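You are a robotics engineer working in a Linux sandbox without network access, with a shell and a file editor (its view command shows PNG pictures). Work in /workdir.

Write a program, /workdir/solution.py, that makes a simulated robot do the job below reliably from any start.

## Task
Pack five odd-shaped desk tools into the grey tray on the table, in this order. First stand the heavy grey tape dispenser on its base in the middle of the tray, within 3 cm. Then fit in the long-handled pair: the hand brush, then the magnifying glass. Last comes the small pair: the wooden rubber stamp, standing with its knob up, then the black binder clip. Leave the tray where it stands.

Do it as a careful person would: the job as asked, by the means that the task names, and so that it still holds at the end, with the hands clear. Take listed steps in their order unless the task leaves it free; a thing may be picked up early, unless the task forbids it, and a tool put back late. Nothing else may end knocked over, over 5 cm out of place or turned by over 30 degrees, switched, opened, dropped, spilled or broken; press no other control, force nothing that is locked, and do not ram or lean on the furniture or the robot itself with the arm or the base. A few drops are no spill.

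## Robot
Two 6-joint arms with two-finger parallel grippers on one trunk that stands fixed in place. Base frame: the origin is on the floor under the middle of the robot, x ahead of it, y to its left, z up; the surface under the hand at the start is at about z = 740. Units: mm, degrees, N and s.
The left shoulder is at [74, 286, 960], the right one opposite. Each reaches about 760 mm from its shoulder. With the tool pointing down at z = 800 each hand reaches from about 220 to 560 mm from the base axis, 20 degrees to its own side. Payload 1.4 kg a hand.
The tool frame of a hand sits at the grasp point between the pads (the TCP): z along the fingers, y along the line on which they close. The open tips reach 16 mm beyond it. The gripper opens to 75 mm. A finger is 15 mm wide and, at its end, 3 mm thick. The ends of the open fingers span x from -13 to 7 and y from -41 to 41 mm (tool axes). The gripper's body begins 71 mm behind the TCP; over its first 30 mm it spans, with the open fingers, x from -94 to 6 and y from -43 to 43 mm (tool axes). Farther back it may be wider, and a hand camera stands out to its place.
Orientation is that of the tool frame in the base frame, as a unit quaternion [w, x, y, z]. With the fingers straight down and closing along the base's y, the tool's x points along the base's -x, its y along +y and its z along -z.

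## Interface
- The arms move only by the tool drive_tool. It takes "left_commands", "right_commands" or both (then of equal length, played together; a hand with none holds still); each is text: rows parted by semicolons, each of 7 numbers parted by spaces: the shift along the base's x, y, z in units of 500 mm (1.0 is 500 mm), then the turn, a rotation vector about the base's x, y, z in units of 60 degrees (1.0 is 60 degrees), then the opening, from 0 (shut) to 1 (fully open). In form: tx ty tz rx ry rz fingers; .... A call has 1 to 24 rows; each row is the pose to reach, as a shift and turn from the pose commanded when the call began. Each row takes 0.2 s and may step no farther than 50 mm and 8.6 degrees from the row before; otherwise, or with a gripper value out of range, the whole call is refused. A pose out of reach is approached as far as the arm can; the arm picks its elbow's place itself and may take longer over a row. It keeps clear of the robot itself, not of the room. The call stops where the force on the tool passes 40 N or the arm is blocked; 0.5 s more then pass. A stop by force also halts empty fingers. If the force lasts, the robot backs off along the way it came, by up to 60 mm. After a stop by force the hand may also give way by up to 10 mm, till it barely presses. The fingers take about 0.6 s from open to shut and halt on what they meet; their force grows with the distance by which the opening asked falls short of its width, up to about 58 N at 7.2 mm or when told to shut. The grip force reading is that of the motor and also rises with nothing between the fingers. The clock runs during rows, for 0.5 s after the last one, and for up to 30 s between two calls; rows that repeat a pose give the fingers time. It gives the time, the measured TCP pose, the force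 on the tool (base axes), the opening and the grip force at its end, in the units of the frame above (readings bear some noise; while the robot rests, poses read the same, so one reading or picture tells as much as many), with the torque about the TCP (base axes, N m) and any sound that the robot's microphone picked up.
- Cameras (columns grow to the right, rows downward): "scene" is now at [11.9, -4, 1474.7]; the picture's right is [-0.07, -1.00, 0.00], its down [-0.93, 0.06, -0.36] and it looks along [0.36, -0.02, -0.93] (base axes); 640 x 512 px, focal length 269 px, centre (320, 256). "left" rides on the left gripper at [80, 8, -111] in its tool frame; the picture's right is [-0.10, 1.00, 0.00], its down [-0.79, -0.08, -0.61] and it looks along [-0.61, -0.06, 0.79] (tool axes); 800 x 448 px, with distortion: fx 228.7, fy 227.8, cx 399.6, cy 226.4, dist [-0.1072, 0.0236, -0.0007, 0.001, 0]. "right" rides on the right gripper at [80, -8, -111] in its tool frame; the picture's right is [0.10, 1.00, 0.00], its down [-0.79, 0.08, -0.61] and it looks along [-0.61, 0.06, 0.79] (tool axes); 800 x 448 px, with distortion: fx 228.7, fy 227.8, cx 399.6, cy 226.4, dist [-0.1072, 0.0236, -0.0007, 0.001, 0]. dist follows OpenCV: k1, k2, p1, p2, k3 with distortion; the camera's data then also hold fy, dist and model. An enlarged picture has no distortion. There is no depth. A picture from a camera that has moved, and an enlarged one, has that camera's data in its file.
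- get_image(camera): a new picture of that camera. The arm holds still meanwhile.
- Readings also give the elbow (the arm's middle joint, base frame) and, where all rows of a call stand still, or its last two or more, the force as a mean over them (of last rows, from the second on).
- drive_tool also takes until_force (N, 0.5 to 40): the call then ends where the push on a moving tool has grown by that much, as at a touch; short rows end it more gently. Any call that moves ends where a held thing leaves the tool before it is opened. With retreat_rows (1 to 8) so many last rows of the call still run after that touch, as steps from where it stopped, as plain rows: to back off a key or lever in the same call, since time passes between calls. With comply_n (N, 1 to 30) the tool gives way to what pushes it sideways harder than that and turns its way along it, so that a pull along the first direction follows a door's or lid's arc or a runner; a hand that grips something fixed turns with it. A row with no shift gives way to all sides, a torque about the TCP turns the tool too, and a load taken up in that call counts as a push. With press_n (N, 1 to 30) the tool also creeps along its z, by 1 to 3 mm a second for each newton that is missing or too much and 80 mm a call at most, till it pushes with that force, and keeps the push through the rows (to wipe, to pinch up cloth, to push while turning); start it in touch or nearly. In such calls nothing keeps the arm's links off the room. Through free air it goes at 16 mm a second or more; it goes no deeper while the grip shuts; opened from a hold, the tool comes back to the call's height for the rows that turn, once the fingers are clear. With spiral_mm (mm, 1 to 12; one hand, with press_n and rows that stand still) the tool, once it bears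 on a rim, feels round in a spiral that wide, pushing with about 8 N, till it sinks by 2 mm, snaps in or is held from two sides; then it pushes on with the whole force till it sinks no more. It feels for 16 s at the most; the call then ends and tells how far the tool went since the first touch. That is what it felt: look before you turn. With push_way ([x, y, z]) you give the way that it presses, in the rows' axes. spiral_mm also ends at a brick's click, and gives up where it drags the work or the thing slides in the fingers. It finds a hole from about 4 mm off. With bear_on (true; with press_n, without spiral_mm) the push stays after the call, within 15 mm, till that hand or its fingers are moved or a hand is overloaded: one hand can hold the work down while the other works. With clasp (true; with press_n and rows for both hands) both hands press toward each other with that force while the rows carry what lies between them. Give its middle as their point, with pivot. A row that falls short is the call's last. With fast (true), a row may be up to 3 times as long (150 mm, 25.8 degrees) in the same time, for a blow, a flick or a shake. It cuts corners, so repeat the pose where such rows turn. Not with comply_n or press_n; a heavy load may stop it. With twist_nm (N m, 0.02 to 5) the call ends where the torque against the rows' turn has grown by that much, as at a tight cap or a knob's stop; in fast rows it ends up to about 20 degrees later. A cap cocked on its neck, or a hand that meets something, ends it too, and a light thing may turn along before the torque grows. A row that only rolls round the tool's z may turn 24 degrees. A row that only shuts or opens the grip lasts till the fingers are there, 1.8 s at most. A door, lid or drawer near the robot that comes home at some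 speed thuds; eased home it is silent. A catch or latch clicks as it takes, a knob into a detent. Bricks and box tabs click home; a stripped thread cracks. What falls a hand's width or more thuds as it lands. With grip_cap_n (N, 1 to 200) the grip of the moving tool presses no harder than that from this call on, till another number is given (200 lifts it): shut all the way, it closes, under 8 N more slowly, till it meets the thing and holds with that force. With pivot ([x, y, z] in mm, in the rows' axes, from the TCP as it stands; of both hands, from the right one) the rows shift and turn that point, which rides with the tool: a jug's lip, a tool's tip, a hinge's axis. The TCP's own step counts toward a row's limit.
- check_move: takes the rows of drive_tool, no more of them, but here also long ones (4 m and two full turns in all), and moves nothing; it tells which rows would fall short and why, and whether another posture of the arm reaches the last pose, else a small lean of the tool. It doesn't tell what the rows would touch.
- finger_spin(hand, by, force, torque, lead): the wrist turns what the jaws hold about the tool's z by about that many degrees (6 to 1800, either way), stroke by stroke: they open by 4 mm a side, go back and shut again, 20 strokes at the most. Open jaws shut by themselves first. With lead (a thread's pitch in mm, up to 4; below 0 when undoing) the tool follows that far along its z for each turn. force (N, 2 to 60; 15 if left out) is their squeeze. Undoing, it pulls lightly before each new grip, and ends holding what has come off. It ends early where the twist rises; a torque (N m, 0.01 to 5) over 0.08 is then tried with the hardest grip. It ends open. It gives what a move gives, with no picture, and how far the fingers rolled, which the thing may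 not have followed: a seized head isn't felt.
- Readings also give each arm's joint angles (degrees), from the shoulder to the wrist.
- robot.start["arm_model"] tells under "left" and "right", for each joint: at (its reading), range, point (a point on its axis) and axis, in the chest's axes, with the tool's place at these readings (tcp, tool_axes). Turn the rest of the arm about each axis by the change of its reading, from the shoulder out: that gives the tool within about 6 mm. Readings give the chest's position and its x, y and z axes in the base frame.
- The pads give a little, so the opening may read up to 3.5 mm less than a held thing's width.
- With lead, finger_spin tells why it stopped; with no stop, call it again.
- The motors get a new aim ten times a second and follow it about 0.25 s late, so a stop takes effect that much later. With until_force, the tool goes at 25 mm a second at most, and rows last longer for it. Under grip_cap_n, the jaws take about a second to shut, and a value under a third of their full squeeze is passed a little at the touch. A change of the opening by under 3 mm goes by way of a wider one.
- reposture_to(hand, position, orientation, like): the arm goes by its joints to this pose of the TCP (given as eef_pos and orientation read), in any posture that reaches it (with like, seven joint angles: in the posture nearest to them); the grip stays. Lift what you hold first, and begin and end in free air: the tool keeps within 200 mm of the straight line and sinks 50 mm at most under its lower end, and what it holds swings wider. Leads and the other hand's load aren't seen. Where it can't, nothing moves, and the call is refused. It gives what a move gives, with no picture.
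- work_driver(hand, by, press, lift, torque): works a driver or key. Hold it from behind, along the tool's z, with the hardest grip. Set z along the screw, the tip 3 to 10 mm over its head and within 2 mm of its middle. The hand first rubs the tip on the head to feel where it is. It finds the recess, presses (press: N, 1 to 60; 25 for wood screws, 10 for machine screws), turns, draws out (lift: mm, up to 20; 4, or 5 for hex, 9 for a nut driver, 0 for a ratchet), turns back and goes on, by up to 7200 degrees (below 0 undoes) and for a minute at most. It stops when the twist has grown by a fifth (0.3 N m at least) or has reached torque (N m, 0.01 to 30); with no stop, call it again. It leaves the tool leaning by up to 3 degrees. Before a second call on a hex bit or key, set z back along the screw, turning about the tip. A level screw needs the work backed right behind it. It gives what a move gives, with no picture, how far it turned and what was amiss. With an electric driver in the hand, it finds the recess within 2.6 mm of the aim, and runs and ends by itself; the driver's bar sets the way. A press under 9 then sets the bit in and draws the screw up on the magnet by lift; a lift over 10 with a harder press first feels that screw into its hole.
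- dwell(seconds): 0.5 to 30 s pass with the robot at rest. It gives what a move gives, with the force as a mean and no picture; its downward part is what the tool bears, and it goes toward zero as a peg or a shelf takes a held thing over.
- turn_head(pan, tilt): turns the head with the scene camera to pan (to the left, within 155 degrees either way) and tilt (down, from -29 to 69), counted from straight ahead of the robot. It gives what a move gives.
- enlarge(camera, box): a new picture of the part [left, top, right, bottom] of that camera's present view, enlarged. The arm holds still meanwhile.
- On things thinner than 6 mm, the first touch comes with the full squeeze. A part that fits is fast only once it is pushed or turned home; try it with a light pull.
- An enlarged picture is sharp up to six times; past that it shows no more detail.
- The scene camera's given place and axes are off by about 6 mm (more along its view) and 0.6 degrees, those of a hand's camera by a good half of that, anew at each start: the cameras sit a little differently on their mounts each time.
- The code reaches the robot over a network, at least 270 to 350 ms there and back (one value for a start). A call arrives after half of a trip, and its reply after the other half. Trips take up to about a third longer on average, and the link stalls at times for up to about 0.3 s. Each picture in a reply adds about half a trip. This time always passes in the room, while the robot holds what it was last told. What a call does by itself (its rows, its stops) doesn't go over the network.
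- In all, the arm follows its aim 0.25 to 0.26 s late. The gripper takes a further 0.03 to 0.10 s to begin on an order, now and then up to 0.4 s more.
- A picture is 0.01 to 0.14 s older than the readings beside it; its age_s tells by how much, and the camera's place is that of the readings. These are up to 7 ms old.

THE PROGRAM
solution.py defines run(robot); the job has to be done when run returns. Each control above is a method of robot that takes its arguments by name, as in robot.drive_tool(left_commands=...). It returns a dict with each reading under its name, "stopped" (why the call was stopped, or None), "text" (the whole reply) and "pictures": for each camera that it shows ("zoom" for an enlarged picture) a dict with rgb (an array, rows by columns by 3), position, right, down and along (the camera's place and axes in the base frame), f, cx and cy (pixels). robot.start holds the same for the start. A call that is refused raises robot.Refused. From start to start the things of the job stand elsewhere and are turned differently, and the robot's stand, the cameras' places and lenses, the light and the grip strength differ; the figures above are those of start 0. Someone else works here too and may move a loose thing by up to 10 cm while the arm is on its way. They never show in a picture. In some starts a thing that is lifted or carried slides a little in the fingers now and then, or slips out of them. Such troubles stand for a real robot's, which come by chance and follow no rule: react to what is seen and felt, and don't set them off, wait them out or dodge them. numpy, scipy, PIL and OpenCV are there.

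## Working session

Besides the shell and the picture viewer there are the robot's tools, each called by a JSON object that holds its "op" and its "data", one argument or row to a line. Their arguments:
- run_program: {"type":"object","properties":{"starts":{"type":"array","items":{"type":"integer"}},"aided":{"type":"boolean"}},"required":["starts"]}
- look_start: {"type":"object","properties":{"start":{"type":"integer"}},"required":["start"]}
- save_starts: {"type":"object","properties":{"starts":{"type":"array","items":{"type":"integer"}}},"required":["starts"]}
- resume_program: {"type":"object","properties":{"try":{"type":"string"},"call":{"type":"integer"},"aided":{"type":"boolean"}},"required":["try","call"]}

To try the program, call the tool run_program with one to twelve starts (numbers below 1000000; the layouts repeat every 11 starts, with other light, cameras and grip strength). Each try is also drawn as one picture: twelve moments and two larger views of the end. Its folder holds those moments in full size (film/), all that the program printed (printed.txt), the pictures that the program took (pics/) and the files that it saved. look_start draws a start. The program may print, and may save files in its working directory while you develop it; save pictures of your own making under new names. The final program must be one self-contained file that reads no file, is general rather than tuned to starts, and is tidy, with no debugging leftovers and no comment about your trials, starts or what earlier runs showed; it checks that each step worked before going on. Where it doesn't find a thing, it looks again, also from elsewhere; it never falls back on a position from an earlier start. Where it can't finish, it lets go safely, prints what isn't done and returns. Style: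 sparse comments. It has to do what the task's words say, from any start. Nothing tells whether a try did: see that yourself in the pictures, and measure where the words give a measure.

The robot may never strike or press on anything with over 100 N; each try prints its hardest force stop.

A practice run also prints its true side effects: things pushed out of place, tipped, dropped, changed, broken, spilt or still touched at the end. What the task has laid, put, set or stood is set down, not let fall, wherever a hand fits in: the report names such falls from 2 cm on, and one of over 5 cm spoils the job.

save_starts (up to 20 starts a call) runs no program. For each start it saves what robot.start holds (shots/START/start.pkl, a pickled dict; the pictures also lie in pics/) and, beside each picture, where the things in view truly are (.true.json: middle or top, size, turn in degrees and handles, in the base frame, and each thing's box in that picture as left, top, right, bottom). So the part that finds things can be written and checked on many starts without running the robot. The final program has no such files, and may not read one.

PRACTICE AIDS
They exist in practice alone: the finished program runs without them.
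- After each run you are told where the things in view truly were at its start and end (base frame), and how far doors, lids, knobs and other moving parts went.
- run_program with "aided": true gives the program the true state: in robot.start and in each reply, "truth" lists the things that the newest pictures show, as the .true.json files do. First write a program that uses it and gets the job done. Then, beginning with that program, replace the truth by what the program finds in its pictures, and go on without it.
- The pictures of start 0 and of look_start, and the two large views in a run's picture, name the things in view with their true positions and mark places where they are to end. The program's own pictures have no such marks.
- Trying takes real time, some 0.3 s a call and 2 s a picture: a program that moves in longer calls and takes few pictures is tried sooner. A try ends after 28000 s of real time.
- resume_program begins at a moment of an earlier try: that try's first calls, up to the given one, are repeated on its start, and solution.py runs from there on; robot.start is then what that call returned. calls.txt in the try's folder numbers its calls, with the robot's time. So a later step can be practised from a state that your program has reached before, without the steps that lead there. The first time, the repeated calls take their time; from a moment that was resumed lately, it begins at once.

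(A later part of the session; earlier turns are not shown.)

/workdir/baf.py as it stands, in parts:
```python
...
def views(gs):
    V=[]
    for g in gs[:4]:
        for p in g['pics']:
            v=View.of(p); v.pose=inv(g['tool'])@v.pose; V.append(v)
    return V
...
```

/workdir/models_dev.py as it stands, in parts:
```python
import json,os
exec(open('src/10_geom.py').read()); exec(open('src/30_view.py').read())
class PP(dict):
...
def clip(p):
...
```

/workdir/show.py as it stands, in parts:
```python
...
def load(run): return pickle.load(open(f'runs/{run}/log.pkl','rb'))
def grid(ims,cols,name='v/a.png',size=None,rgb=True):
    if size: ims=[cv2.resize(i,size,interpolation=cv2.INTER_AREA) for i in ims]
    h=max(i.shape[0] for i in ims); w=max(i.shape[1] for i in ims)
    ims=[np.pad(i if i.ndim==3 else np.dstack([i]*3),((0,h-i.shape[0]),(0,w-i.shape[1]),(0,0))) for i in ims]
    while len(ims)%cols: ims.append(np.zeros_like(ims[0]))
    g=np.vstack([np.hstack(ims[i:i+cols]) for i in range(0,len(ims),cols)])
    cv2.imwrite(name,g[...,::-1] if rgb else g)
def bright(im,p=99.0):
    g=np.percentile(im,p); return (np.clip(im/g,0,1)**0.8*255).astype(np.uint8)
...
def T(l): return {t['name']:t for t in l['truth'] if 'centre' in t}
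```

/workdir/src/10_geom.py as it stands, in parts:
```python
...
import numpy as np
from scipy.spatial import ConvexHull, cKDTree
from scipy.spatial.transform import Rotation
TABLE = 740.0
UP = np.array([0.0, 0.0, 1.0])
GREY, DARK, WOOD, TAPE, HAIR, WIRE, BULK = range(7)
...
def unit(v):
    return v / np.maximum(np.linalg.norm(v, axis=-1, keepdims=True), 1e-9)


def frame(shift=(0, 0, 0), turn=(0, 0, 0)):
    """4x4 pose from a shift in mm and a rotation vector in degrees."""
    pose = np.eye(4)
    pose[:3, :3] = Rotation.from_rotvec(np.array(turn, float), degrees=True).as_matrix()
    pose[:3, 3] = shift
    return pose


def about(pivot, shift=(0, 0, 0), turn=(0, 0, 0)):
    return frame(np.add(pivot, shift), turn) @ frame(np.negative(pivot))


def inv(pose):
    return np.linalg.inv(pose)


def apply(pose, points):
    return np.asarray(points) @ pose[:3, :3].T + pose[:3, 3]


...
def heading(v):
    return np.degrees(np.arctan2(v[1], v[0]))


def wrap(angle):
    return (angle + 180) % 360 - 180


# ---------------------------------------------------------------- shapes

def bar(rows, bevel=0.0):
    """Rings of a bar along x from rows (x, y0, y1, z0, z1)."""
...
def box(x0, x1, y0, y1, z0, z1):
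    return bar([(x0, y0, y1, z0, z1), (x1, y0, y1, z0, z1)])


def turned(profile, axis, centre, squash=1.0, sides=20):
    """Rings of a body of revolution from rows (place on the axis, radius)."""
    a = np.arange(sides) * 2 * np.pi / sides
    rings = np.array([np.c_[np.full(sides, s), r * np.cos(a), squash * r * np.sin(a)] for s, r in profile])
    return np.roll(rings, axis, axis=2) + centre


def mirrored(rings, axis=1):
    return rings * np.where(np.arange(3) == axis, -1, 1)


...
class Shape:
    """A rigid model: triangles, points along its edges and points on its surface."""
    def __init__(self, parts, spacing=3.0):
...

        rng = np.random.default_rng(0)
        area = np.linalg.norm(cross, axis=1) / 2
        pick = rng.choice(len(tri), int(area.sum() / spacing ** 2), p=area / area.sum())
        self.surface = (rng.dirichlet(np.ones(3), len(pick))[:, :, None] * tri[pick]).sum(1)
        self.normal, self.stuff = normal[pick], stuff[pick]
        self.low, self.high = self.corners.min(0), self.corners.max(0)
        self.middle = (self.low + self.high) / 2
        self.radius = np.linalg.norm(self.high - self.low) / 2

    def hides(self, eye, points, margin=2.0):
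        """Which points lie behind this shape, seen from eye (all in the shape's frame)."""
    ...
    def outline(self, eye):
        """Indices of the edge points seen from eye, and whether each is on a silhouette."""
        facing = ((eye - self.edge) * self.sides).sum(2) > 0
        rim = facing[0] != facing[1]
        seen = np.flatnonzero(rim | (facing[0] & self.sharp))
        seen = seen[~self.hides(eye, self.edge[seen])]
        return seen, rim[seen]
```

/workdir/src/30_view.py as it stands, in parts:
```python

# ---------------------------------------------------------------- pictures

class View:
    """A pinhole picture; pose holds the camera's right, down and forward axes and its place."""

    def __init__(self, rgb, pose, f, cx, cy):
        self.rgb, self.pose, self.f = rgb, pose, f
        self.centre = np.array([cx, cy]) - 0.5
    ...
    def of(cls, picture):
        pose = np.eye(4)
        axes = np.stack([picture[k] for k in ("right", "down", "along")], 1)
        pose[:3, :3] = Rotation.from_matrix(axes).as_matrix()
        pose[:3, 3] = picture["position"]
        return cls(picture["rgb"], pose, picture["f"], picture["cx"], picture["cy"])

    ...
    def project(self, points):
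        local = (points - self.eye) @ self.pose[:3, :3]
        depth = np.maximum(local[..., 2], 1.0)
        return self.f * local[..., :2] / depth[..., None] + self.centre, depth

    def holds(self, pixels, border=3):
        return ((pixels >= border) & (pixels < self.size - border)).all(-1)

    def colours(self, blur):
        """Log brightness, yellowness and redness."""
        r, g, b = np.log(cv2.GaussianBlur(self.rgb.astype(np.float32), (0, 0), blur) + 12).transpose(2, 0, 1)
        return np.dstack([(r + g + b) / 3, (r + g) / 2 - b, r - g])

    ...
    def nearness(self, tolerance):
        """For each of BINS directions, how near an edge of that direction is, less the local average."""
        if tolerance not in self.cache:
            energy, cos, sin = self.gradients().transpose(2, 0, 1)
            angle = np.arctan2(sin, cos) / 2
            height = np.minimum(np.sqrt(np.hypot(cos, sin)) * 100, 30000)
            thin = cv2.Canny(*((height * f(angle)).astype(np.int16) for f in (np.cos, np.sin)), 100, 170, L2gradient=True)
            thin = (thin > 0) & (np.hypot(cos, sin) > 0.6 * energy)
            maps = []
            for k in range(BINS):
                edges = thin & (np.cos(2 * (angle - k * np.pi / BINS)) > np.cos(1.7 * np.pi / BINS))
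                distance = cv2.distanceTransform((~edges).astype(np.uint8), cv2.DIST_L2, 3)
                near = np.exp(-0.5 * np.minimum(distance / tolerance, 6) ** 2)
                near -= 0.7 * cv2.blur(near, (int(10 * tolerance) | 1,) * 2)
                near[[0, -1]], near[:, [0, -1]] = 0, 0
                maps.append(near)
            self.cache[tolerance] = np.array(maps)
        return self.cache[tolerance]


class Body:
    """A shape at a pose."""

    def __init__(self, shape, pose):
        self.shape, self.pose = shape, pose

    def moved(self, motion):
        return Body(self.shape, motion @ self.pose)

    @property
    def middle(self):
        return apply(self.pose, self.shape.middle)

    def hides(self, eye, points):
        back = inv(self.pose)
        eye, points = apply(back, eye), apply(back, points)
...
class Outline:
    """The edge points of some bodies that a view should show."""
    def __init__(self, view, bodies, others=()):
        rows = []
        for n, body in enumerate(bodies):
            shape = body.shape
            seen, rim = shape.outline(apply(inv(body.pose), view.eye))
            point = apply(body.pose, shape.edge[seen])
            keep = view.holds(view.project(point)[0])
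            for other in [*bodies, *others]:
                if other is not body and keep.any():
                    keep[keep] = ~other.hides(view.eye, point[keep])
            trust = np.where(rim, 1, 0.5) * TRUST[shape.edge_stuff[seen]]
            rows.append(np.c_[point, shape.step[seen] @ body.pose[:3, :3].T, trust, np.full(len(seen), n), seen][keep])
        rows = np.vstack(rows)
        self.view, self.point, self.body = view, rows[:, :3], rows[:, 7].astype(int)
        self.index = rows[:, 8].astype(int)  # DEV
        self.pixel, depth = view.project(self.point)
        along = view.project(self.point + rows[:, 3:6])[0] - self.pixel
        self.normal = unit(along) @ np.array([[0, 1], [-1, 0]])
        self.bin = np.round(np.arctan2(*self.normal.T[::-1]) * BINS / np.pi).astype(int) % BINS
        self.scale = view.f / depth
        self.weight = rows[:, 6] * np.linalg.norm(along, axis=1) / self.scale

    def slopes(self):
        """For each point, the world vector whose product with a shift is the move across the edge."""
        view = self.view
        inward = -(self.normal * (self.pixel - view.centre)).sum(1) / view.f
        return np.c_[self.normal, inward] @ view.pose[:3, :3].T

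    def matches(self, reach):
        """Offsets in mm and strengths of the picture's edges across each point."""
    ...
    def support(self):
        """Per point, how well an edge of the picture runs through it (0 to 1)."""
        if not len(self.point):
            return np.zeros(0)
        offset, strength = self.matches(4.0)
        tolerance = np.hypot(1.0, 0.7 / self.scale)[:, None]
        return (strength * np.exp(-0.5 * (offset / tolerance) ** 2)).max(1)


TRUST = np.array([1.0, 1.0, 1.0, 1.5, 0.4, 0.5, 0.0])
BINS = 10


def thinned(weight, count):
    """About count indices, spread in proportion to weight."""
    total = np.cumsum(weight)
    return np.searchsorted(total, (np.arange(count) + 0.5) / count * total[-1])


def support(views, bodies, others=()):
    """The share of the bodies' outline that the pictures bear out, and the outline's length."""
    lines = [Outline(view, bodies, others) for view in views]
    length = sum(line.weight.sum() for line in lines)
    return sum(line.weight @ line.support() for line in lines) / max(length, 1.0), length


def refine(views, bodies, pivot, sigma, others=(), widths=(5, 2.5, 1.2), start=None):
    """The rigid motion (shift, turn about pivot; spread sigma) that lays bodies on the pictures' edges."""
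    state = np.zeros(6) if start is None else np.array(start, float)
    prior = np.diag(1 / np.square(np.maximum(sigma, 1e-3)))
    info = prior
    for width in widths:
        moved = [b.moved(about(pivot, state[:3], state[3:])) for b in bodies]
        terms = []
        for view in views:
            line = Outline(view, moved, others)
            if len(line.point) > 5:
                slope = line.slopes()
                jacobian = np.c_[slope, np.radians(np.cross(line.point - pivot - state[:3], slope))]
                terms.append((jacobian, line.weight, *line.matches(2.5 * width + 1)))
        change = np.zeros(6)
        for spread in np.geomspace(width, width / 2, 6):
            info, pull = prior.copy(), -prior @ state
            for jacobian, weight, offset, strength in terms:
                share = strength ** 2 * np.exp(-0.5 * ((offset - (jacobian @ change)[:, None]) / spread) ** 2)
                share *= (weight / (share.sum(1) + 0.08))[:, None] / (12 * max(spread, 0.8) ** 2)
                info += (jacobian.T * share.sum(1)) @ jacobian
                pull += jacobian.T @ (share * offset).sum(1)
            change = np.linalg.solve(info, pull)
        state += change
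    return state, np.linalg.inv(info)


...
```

```bash
cd /workdir && cp src/30_view.py view_old.py && cp src/10_geom.py geom_old.py && sed -i "s#exec(open('src/10_geom.py').read()); exec(open('src/30_view.py').read())#exec(open('geom_old.py').read()); exec(open('view_old.py').read())#" models_dev.py && sed -i '/# DEV/d' src/10_geom.py src/30_view.py && cat > src/20_shapes.py <<'E'


# ---------------------------------------------------------------- the things (mm; origin on the floor under the middle)

def tray_shape():
    """Long axis along x, the open end at -x."""
    length, width, height, wall = 172, 127.2, 63.7, 2.2
    posts = [-length] + [-128.1 + 24.3 * i + side for i in range(12) for side in (-6.3, 6.3)] + [length]
    side = [box(-length, length, width - wall, width, *z) for z in ((0, 15.5), (49.9, height))]
    side += [box(a, b, width - wall, width, 15.5, 49.9) for a, b in zip(posts[::2], posts[1::2])]
    side.append(box(-length, wall - length, 97.2, width - wall, 8, height))
    side[-1][:, 0, 1] = 101
    parts = side + [mirrored(s) for s in side]
    parts += [box(a, b, wall - width, width - wall, 0, top) for a, b, top in
              ((length - wall, length, height), (-length, wall - length, 8), (wall - length, length - wall, 3))]
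    for rings in parts:
        rings[..., :2] *= 1 - 4.1 * (1 - rings[..., 2:] / height) / np.array([length, width])
    return Shape([(GREY, rings) for rings in parts], 5)


def dispenser_shape():
    """The cutter at -x."""
    tops = [(-73.3, 48), (-71, 55.5), (-62, 55.5), (-54, 43.4), (-45, 32.4), (-33, 30.4), (0, 36), (20, 44.6),
            (36, 49.8), (58, 39), (70, 28.8), (73.8, 16.5)]
    wall = bar([(x, 17.4, 28.3, 0, z) for x, z in tops], 1.5)
    hub = turned([(9.8, 16.4), (23, 16.4)], 1, (27, 0, 38.6))
    return Shape([(GREY, wall), (GREY, mirrored(wall)), (GREY, box(-74.5, -58.4, -17.4, 17.4, 0, 53)),
                  (GREY, box(-58.4, 76, -17.4, 17.4, 0, 10)), (DARK, hub), (DARK, mirrored(hub)),
                  (TAPE, turned([(-9.8, 33.2), (9.8, 33.2)], 1, (27, 0, 38.6), sides=28)),
                  (TAPE, bar([(-66, -9.8, 9.8, 55.9, 56.1), (21.4, -9.8, 9.8, 71.1, 71.3)]))])


def brush_shape():
    """On its bristles, the head at +x."""
    head = bar([(x, -w, w, 51, 60.5) for x, w in ((-20.6, 16.2), (105, 16.2), (138.2, 12.5))], 2.5)
    handle = bar([(x, -w, w, z0, z1) for x, w, z0, z1 in (
        (-140.5, 4.8, 65, 69), (-132, 9.8, 59.5, 73.8), (-100, 10, 54.4, 73.7), (-60, 10.5, 51.4, 70.3),
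        (-18, 10.7, 52, 66.3), (6, 9.1, 52, 65.8))], 3.5)
    bristles = np.array([[(x, -25, 0), (x, 25, 0), (x, 10, 51), (x, -10, 51)] for x in (-11, 131.5)], float)
    return Shape([(GREY, head), (GREY, handle), (HAIR, bristles)])


def magnifier_shape():
    """The lens at +x."""
    ring = turned([(3, 37.5), (3, 41.5), (12, 41.5), (12, 37.5), (3, 37.5)], 2, (52.5, 0, 0), sides=32)
    lens = turned([(4, 38.5), (10, 38.5)], 2, (52.5, 0, 0), sides=16)
    handle = turned([(-94.7, 3), (-92, 8), (-85, 11.6), (-70, 12.3), (-50, 11.8), (-25, 9), (-5, 7.7), (14, 8.8)],
                    0, (0, 0, 8.6), 0.75, 16)
    return Shape([(DARK, ring), (BULK, lens), (DARK, handle)])


def stamp_shape():
    block = bar([(x, -w, w, 2.5, top) for x, w, top in
                 ((-30.5, 12.7, 14.7), (-28.5, 14.7, 16.7), (28.5, 14.7, 16.7), (30.5, 12.7, 14.7))], 2)
    ball = [(60.1 - 18.3 * np.cos(a), 15.7 * np.sin(a)) for a in np.radians([40, 60, 80, 100, 120, 140, 158, 173])]
    knob = turned([(16.7, 9), (27, 8), (36, 7.5), (44, 9)] + ball, 2, (0, 0, 0))
    return Shape([(WOOD, block), (WOOD, knob), (BULK, box(-28, 28, -13, 13, 0, 2.5))], 2.5)


def clip_shape():
    """The wire handles at +y."""
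    section = [(-23.5, 15.3), (-25.4, 1), (-10, 0), (-4.3, 5.5), (-8.3, 14.2)]
    body = np.array([[(x, y, z) for y, z in section] for x in (-15.8, 15.8)])
    path = np.array([(12.5, -4.5, 6), (5.3, 0.5, 5.5), (6.3, 21, 3.4), (3.5, 25, 3)])
    path = np.vstack([path, mirrored(path, 0)[::-1]])
    side = np.cross(unit(np.gradient(path, axis=0)), UP)
    return Shape([(DARK, body), (WIRE, path[:, None] + np.stack([side, 0 * side + UP, -side, 0 * side - UP], 1))], 2)


def rounded(length, width, radius, z):
    angles = np.radians([quarter + a for quarter in (0, 90, 180, 270) for a in (1, 30, 60, 89)])
    ring = np.c_[np.cos(angles), np.sin(angles)]
    return np.c_[np.sign(ring) * (length - radius, width - radius) + radius * ring, np.full(len(ring), z)]


def crate_shapes():
    """The clear storage box: the glinting lines that show it, and the walls to keep away from."""
    loops = [(133, 92, 15, 2), (172, 118, 30, 152), (156, 102, 18, 163)]
    lines = [np.array([rounded(a + i, b + i, r + i, z + j) for i, j in ((0, 0), (1, 1), (0, 2), (-1, 1), (0, 0))])
             for a, b, r, z in loops]
    walls = np.array([rounded(*row) for row in
                      ((135, 94, 15, 0), (156, 104, 18, 140), (172, 118, 30, 144), (172, 118, 30, 165))])
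    latch = box(172, 197, -45, 45, 120, 150)
    return (Shape([(WIRE, rings) for rings in lines], 6),
            Shape([(BULK, walls), (BULK, latch), (BULK, mirrored(latch, 0))], 4))


def finger_shape(spacing):
    """In the tool's frame, with the pad at y = 0."""
    rows = [(16, -3.5, 0, 2), (3, -17, 0, 3.4), (-17, -35, 0.7, 8.3), (-37, -52, 1.7, 17.5), (-52, -75, 2.9, 23.2),
            (-60, -95, 3.5, 24)]
    blade = np.array([[(back, y0, z), (7.3, y0, z), (7.3, y1, z), (back, y1, z)] for z, back, y0, y1 in rows], float)
    return Shape([(DARK, blade), (BULK, box(-95, 8, -30, 26, -72, -59))], spacing)


TRAY = tray_shape()
CRATE_LINES, CRATE = crate_shapes()
FINGER = finger_shape(2)
PALM = Shape([(BULK, box(-94, 8, -46, 46, -101, -64)), (BULK, box(-76, -12, -32, 32, -220, -101))], 12)
HAND_CAMERA = Shape([(BULK, box(64, 108, -28, 28, -145, -97)), (BULK, box(-12, 64, -15, 15, -150, -115))], 12)
E
python - <<'E'
import re
s=open('/workdir/src/30_view.py').read()
a=s.index('def refine(')
s=s[:a]+'''def refine(views, bodies, pivot, sigma, others=(), widths=(5, 2.5, 1.2), start=None, own=None):
    """Lay bodies on the pictures' edges by a common motion (shift, turn about pivot) of spread sigma and,
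    with own, by one more motion each. Gives the common motion, its covariance and the bodies without it."""
    spreads = np.concatenate([sigma, *(own or [])])
    prior = np.diag(1 / np.square(np.maximum(spreads, 1e-3)))
    state = np.zeros(len(spreads))
    if start is not None:
        state[:6] = start

    def adjusted():
        if own is None:
            return bodies
        return [b.moved(about(b.middle, *s.reshape(2, 3))) for b, s in zip(bodies, state[6:].reshape(-1, 6))]

    for width in widths:
        moved = [b.moved(about(pivot, state[:3], state[3:6])) for b in adjusted()]
        terms = []
        for line in outlines(views, moved, others):
            slope = line.slopes()
            blocks = [np.c_[slope, np.radians(np.cross(line.point - pivot - state[:3], slope))]]
            for n, body in enumerate(moved if own else []):
                blocks.append(np.c_[slope, np.radians(np.cross(line.point - body.middle, slope))] * (line.body == n)[:, None])
            terms.append((np.hstack(blocks), line.weight, *line.matches(2.5 * width + 1)))
        change = np.zeros(len(state))
        for spread in np.geomspace(width, width / 2, 6):
            info, pull = prior.copy(), -prior @ state
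            for jacobian, weight, offset, strength in terms:
                share = strength ** 2 * np.exp(-0.5 * ((offset - (jacobian @ change)[:, None]) / spread) ** 2)
                share *= (weight / (share.sum(1) + 0.08))[:, None] / (12 * max(spread, 0.8) ** 2)
                info += (jacobian.T * share.sum(1)) @ jacobian
                pull += jacobian.T @ (share * offset).sum(1)
            change = np.linalg.solve(info, pull)
        state += change
    return state[:6], np.linalg.inv(info)[:6, :6], adjusted()


def align(views, bodies, pivot, sigma, others=(), tries=4):
    """Like refine, but from far off: scatter guesses, then refine the best. Gives the motion and its support."""
    sigma, rng = np.maximum(sigma, 1e-3), np.random.default_rng(0)
    lines = outlines(views, bodies, others)
    if not lines:
        return np.zeros(6), 0.0
    picks = [thinned(line.weight, 300 // len(lines)) for line in lines]
    guesses = rng.normal(size=(3000, 6)) * sigma * rng.uniform(0.4, 1.4, (3000, 1))
    for tolerance, scatter in ((6.0, 0.3), (4.0, 0.15), (3.0, 0.08), (2.5, 0)):
        turns = Rotation.from_rotvec(guesses[:, 3:], degrees=True).as_matrix()
        score = -0.004 * np.square(guesses / sigma).sum(1)
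        for line, pick in zip(lines, picks):
            points = (line.point[pick] - pivot) @ turns.transpose(0, 2, 1) + pivot + guesses[:, None, :3]
            near = line.view.nearness(max(2, round(tolerance * np.median(line.scale))))
            score += line.view.sample(near, line.bin[pick], points).mean(1) / len(lines)
        guesses = guesses[np.argsort(-score)]
        if scatter:
            guesses = np.repeat(guesses[:60], 25, 0) + rng.normal(size=(1500, 6)) * sigma * scatter
    lever = np.r_[np.ones(3), np.full(3, np.radians(np.linalg.norm(lines[0].point - pivot, axis=1).mean()))]
    results = []
    while len(guesses) and len(results) < tries:
        state = refine(views, bodies, pivot, sigma, others, (3, 1.8, 1.2), guesses[0] if results else None)[0]
        moved = [b.moved(about(pivot, state[:3], state[3:])) for b in bodies]
        results.append((state, support(views, moved, others)[0]))
        if len(results) > 1:
            guesses = guesses[np.linalg.norm((guesses - guesses[0]) * lever, axis=1) > 8]
    return max(results, key=lambda r: r[1] - 0.001 * np.square(r[0] / sigma).sum())
'''
s=s.replace('''def support(views, bodies, others=()):
    """The share of the bodies' outline that the pictures bear out, and the outline's length."""
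    lines = [Outline(view, bodies, others) for view in views]
''','''def outlines(views, bodies, others=()):
    return [line for line in (Outline(view, bodies, others) for view in views) if len(line.point) > 5]


def support(views, bodies, others=()):
    """The share of the bodies' outline that the pictures bear out, and the outline's length."""
    lines = outlines(views, bodies, others)
''')
s=s.replace('''        if not len(self.point):
            return np.zeros(0)
''','')
s=s.replace('''    def colours(self, blur):''','''    def sample(self, maps, layers, points):
        u, v = np.moveaxis(np.clip(self.project(points)[0] + 0.5, 0, self.size - 1).astype(int), -1, 0)
        return maps[layers, v, u]

    def direction(self, points, steps):
        """For edges through points: their pixels, normals in the picture, bins and lengths in pixels."""
        pixel = self.project(points)[0]
        along = self.project(points + steps)[0] - pixel
        normal = unit(along) @ np.array([[0, 1], [-1, 0]])
        bins = np.round(np.arctan2(normal[:, 1], normal[:, 0]) * BINS / np.pi).astype(int) % BINS
        return pixel, normal, bins, np.linalg.norm(along, axis=1)

    def colours(self, blur):''')
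a=s.index("        self.pixel, depth = view.project(self.point)"); b=s.index("    def slopes")
s=s[:a]+'''        self.pixel, self.normal, self.bin, length = view.direction(self.point, rows[:, 3:6])
        self.scale = view.f / view.project(self.point)[1]
        self.weight = rows[:, 6] * length / self.scale

'''+s[b:]
s=s.replace("trust, np.full(len(seen), n), seen][keep])","trust, np.full(len(seen), n)][keep])")
s=s.replace('''            self.cache[tolerance] = np.array(maps)
        return self.cache[tolerance]
''','''            self.cache[tolerance] = np.array(maps)
        return self.cache[tolerance]

    def likeness(self):
        """For each material, how much each pixel looks like it against its surroundings (0 to 1)."""
        if "likeness" not in self.cache:
            image = self.colours(1.2)
            step = max(2, round(7 * self.f / (self.eye[2] - TABLE)))
            ground = median_filter(image[::step, ::step], (15, 15, 1))
            light, yellow, red = (image - cv2.resize(ground, image.shape[1::-1])).transpose(2, 0, 1)
            maps = np.zeros((len(TRUST), *light.shape), np.float32)
            maps[DARK] = ramp(-light, 0.2, 0.7) * ramp(-np.abs(red), -0.35, -0.2)
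            maps[WOOD] = ramp(yellow, 0.15, 0.4) * ramp(red, 0.08, 0.2)
            maps[TAPE] = ramp(yellow, 0.12, 0.35) * ramp(-red, -0.35, -0.2)
            maps[HAIR] = ramp(-light, 0.1, 0.5) * ramp(yellow, 0, 0.15)
            maps[:, [0, -1]], maps[:, :, [0, -1]] = 0, 0
            self.cache["likeness"] = maps
        return self.cache["likeness"]
''')
s=s.replace('''

TRUST = np.array([1.0, 1.0, 1.0, 1.5, 0.4, 0.5, 0.0])
BINS = 10
''','')
s=s.replace('''# ---------------------------------------------------------------- pictures

''','''# ---------------------------------------------------------------- pictures

TRUST = np.array([1.0, 1.0, 1.0, 1.5, 0.4, 0.5, 0.0])  # how surely each material shows its edges
BINS = 10


''')
open('/workdir/src/30_view.py','w').write(s)
s=open('/workdir/src/10_geom.py').read()
s=s.replace("from scipy.spatial import ConvexHull, cKDTree","from scipy.ndimage import median_filter\nfrom scipy.spatial import ConvexHull, cKDTree")
s=s.replace('''def wrap(angle):
    return (angle + 180) % 360 - 180
''','''def wrap(angle):
    return (angle + 180) % 360 - 180


def ramp(value, low, high):
    return np.clip((value - low) / (high - low), 0, 1)
''')
s=s.replace('''        self.radius = np.linalg.norm(self.high - self.low) / 2
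''','''        self.radius = np.linalg.norm(self.high - self.low) / 2
        self.sketches = {}
''')
s+='''
    def sketch(self, eye):
        """A few edge points (with their directions) and tinted points (with their materials) seen from about eye."""
        key = tuple(np.round(4 * unit(eye - self.middle)))
        if key not in self.sketches:
            eye = self.middle + unit(np.array(key)) * 700
            seen, rim = self.outline(eye)
            weight = np.linalg.norm(np.cross(self.step[seen], unit(eye)), axis=1) * TRUST[self.edge_stuff[seen]]
            edges = seen[thinned(weight * np.where(rim, 1, 0.5), 48)]
            spots = self.tinted(eye, 12)
            self.sketches[key] = self.edge[edges], self.step[edges], self.surface[spots], self.stuff[spots]
        return self.sketches[key]

    def tinted(self, eye, count):
        """Indices of surface points seen from eye whose material has a telling colour."""
        facing = (unit(eye - self.surface) * self.normal).sum(1)
        spots = np.flatnonzero(np.isin(self.stuff, (DARK, WOOD, TAPE, HAIR)) & (facing > 0.4))[:10 * count]
        return spots[~self.hides(eye, self.surface[spots])][:count]
'''
s=s.replace('''# ---------------------------------------------------------------- shapes
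''','''def thinned(weight, count):
    """About count indices, spread in proportion to weight."""
    total = np.cumsum(weight)
    return np.searchsorted(total, (np.arange(count) + 0.5) / count * total[-1])


# ---------------------------------------------------------------- shapes
''')
open('/workdir/src/10_geom.py','w').write(s)
s=open('/workdir/src/30_view.py').read()
a=s.index('def thinned'); b=s.index('def outlines'); s=s[:a]+s[b:]
open('/workdir/src/30_view.py','w').write(s)
E
cat > src/40_find.py <<'E'


# ---------------------------------------------------------------- searching

AREA = np.array([[200.0, -600.0], [760.0, 600.0]])  # what the arms can get at
ON_TABLE = np.array([5, 5, 0.5, 0.3, 0.3, 6])


def tint(views, body, others=()):
    """How well the colours in the pictures agree with the body's materials."""
    values = [np.zeros(0)]
    for view in views:
        spots = body.shape.tinted(apply(inv(body.pose), view.eye), 80)
        points = apply(body.pose, body.shape.surface[spots])
        keep = view.holds(view.project(points)[0])
        for other in others:
            keep &= ~other.hides(view.eye, points)
        values.append(view.sample(view.likeness(), body.shape.stuff[spots], points)[keep])
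    values = np.concatenate(values)
    return values.sum() / max(len(values), 5)


def candidates(views, shape, rest, yaws, area=AREA, count=6, cell=120, step=6):
    """The likeliest poses of a shape that lies as rest, from trying it all over the area."""
    offsets = np.arange(step / 2, cell, step) - cell / 2
    shifts = np.stack(np.meshgrid(offsets, offsets, [0]), -1).reshape(-1, 1, 3)
    maps = [np.concatenate([view.nearness(max(2, round(4 * view.f / (view.eye[2] - TABLE)))), view.likeness()])
            for view in views]
    found = []
    for x in np.arange(area[0][0] + cell / 2, area[1][0] + cell / 2, cell):
        for y in np.arange(area[0][1] + cell / 2, area[1][1] + cell / 2, cell):
            rim = (x, y, TABLE) + np.sign(shifts[[0, len(offsets) - 1, -1, -len(offsets)], 0]) * cell / 2
            near = [i for i, view in enumerate(views)
                    if view.holds(view.project(rim)[0], -shape.radius * view.f / 1000).any()]
            for yaw in yaws if near else ():
                pose = frame((x, y, TABLE), (0, 0, yaw)) @ rest
                edges, steps, spots, stuff = shape.sketch(apply(inv(pose), views[near[0]].eye))
                points = apply(pose, np.vstack([edges, spots]))
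                weight = np.r_[np.full(len(edges), 1 / len(edges)), np.full(len(spots), 0.3 / max(len(spots), 1))]
                score = 0
                for i in near:
                    bins = views[i].direction(points[:len(edges)], steps @ pose[:3, :3].T)[2]
                    score = score + views[i].sample(maps[i], np.r_[bins, BINS + stuff], points + shifts) @ weight
                found.append((score.max(), frame(shifts[score.argmax(), 0]) @ pose))
    best = []
    for _, pose in sorted(found, key=lambda f: -f[0]):
        if all(np.linalg.norm(apply(pose, shape.corners) - apply(b, shape.corners), axis=1).max() > 25 for b in best):
            best.append(pose)
            if len(best) == count:
                break
    return [Body(shape, pose) for pose in best]


def settle(views, body, others=(), sigma=ON_TABLE, widths=(5, 2.5, 1.2)):
    """The body, moved onto the edges in the pictures."""
    state = refine(views, [body], body.middle, sigma, others, widths)[0]
    return body.moved(about(body.middle, state[:3], state[3:]))
E
cat > build.py <<'E'
import glob,sys
src=''.join(open(f).read() for f in sorted(glob.glob('/workdir/src/*.py')))
if __name__=='__main__':
    if 'final' in sys.argv: src=''.join(l for l in src.splitlines(True) if '# DEV' not in l)
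    else: src+=open('/workdir/dev_tail.py').read()
    open('/workdir/solution.py','w').write(src)
E
cat > core.py <<'E'
import build,time,pickle,sys,glob
exec(compile(build.src,'all','exec'))
from show import *
cv2.setNumThreads(1)
np.set_printoptions(precision=1,suppress=True,linewidth=160)
def truepose(t): return frame([*t['centre'][:2],t['foot_top_z'][0]],[0,0,t['yaw']+(90 if t['name']=='letter tray' else 0)])
def draw(view,bodies,others=(),s=1):
    im=cv2.resize(bright(view.rgb),None,fx=s,fy=s,interpolation=cv2.INTER_CUBIC)
    for o in outlines([view],bodies,others):
        for (u,v),k in zip((o.pixel+.5)*s-.5,o.support()): cv2.circle(im,(int(u*16),int(v*16)),14,(int(255*(1-min(1,k*1.6))),int(255*min(1,k*1.6)),0),-1,cv2.LINE_AA,4)
    return im
E
cat > t7.py <<'E'
from core import *
S={'letter tray':TRAY,'tape dispenser':dispenser_shape(),'hand brush':brush_shape(),'magnifying glass':magnifier_shape(),'rubber stamp':stamp_shape(),'binder clip':clip_shape(),'storage box':CRATE_LINES}
for run in sys.argv[1:]:
    L=load(run); V=[View.of(l['pic']) for l in L if l['tag']=='tile']; tr={}
    for l in L[::-1]: tr.update(T(l))
    out=[]; print(run)
    for k,s in S.items():
        t0=time.time(); st=np.degrees(min(11/s.radius,.3))
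        yaws={'letter tray':np.arange(-12,13,3),'storage box':np.arange(75,106,3),'rubber stamp':np.arange(0,180,15)}.get(k,np.arange(0,360,st))
        C=candidates(V,s,np.eye(4),yaws); t1=time.time()
        C=[settle(V,c) for c in C]; R=sorted([(support(V,[c])[0],tint(V,c),c) for c in C],key=lambda r:-r[0]-.3*r[1])
        P=truepose(tr[k]) if k in tr else np.eye(4)
        print(f'  {k[:9]:9} {t1-t0:.1f}+{time.time()-t1:.1f}s',' | '.join(f'{q:.2f} {t:.2f} d{np.linalg.norm(c.pose[:2,3]-P[:2,3]):3.0f} a{wrap(heading(c.pose[:,0])-heading(P[:,0])):4.0f}' for q,t,c in R[:5]))
        out.append(R[0][2])
grid([draw(v,out) for v in V],2)
E
export OMP_NUM_THREADS=1 OPENBLAS_NUM_THREADS=1; python t7.py 004_start26 004_start27 006_start35 006_start33
```

```text
004_start26
  letter tr 1.1+0.1s 0.35 0.00 d 19 a   0 | 0.22 0.00 d 21 a   2 | 0.22 0.00 d 36 a   0 | 0.20 0.00 d 52 a  -0 | 0.15 0.00 d137 a  -1
  tape disp 4.5+0.1s 0.40 0.94 d 26 a   0 | 0.40 0.94 d 26 a   1 | 0.11 0.51 d 35 a 170 | 0.08 0.62 d 38 a -30 | 0.16 0.33 d 40 a-170
  hand brus 7.7+0.1s 0.31 0.73 d 18 a  -0 | 0.23 0.73 d 47 a   0 | 0.16 0.36 d163 a-175 | 0.15 0.40 d132 a-176 | 0.08 0.36 d133 a-169
  magnifyin 4.8+0.1s 0.58 0.96 d 18 a   1 | 0.58 0.96 d 18 a   1 | 0.42 0.74 d 22 a -11 | 0.43 0.48 d 17 a  16 | 0.40 0.50 d 27 a -20
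  rubber st 1.0+0.1s 0.42 0.98 d 23 a   0 | 0.25 0.86 d 24 a  42 | 0.25 0.80 d 24 a 132 | 0.24 0.67 d 24 a  82 | 0.16 0.00 d235 a  70
  binder cl 1.7+0.0s 0.35 0.94 d 22 a   0 | 0.29 0.94 d 45 a-180 | 0.27 0.90 d546 a-133 | 0.23 0.84 d325 a  71 | 0.14 0.74 d385 a-130
  storage b 0.9+0.1s 0.36 0.00 d 27 a-180 | 0.15 0.00 d166 a 180 | 0.14 0.00 d102 a-179 | 0.13 0.00 d187 a 180 | 0.06 0.00 d388 a 178
004_start27
  letter tr 0.9+0.1s 0.32 0.00 d  6 a   0 | 0.29 0.00 d  7 a   1 | 0.25 0.00 d 56 a   1 | 0.17 0.00 d 85 a   1 | 0.16 0.00 d 87 a  -1
  tape disp 3.9+0.1s 0.42 0.82 d 13 a   1 | 0.18 0.60 d 40 a 179 | 0.16 0.59 d 14 a-171 | 0.14 0.48 d 11 a 171 | 0.09 0.52 d 13 a 155
  hand brus 7.3+0.1s 0.31 0.40 d  7 a   1 | 0.30 0.22 d 38 a   1 | 0.17 0.23 d649 a  93 | 0.04 0.57 d590 a 140 | 0.11 0.16 d 11 a  10
  magnifyin 4.5+0.1s 0.52 0.78 d  5 a   0 | 0.39 0.65 d  9 a  14 | 0.32 0.77 d  5 a  -4 | 0.34 0.38 d 65 a  84 | 0.31 0.36 d 76 a 101
  rubber st 1.0+0.1s 0.42 0.71 d 12 a 180 | 0.23 0.71 d 12 a-113 | 0.21 0.72 d 12 a-144 | 0.21 0.62 d 12 a -56 | 0.13 0.46 d 17 a-101
  binder cl 1.7+0.0s 0.32 0.95 d 10 a   2 | 0.29 0.83 d321 a-165 | 0.13 0.98 d 24 a-161 | 0.12 0.92 d 19 a -91 | 0.14 0.74 d352 a  -7
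  storage b 0.9+0.1s 0.27 0.00 d 17 a-180 | 0.26 0.00 d 18 a 178 | 0.13 0.00 d354 a-175 | 0.09 0.00 d349 a 179 | 0.08 0.00 d555 a 178
006_start35
  letter tr 1.0+0.1s 0.33 0.00 d  4 a  -1 | 0.25 0.00 d  6 a   1 | 0.15 0.00 d184 a  -1 | 0.14 0.00 d383 a   0 | 0.14 0.00 d175 a  -3
  tape disp 4.1+0.1s 0.41 0.86 d  8 a  -0 | 0.21 0.69 d 27 a-170 | 0.20 0.73 d 20 a-171 | 0.12 0.63 d 18 a  15 | 0.22 0.17 d744 a   0
  hand brus 7.3+0.1s 0.53 0.66 d  4 a  -0 | 0.24 0.53 d118 a-178 | 0.15 0.60 d516 a   5 | 0.07 0.85 d471 a -46 | 0.08 0.61 d582 a 117
  magnifyin 4.9+0.1s 0.64 0.97 d  4 a   0 | 0.49 0.95 d  8 a  -4 | 0.44 0.52 d105 a-165 | 0.45 0.39 d 81 a -96 | 0.43 0.42 d 27 a  33
  rubber st 0.9+0.0s 0.41 0.77 d  6 a 180 | 0.21 0.75 d  7 a-139 | 0.20 0.71 d  7 a -51 | 0.25 0.00 d400 a 145 | 0.13 0.35 d 42 a -81
  binder cl 1.7+0.0s 0.28 0.97 d  5 a   0 | 0.20 0.95 d 31 a-175 | 0.19 0.94 d505 a  45 | 0.20 0.60 d382 a  50 | 0.15 0.70 d410 a  30
  storage b 0.9+0.1s 0.30 0.00 d 13 a 179 | 0.30 0.00 d 13 a-180 | 0.30 0.00 d 13 a-180 | 0.18 0.00 d 23 a-173 | 0.17 0.00 d 70 a 179
006_start33
  letter tr 1.0+0.1s 0.33 0.00 d  8 a  -1 | 0.28 0.00 d  7 a  -0 | 0.27 0.00 d 10 a  -1 | 0.19 0.00 d 74 a  -1 | 0.18 0.00 d 66 a  -1
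  tape disp 4.0+0.1s 0.49 0.83 d 11 a  -1 | 0.48 0.83 d 11 a  -1 | 0.20 0.69 d  1 a-172 | 0.12 0.63 d 17 a -19 | 0.12 0.47 d 20 a 172
  hand brus 7.6+0.1s 0.29 0.34 d 10 a  -1 | 0.23 0.18 d 70 a   2 | 0.16 0.39 d 57 a  -2 | 0.17 0.14 d125 a-177 | 0.11 0.33 d155 a-171
  magnifyin 4.7+0.1s 0.65 0.98 d 12 a  -1 | 0.50 0.51 d 24 a  14 | 0.44 0.47 d 91 a 112 | 0.44 0.47 d 85 a  99 | 0.41 0.48 d 50 a  45
  rubber st 0.9+0.0s 0.46 0.87 d 10 a-177 | 0.23 0.72 d 10 a 141 | 0.23 0.61 d 10 a  80 | 0.09 0.37 d 23 a 126 | 0.19 0.00 d677 a 152
  binder cl 1.5+0.0s 0.37 0.97 d  8 a  -3 | 0.28 1.00 d 32 a-180 | 0.14 0.87 d 12 a -75 | 0.13 0.74 d442 a-135 | 0.09 0.83 d547 a -95
  storage b 0.9+0.1s 0.29 0.00 d 14 a 179 | 0.28 0.00 d 14 a 179 | 0.12 0.00 d179 a 179 | 0.09 0.00 d426 a 171 | 0.09 0.00 d348 a-175
```

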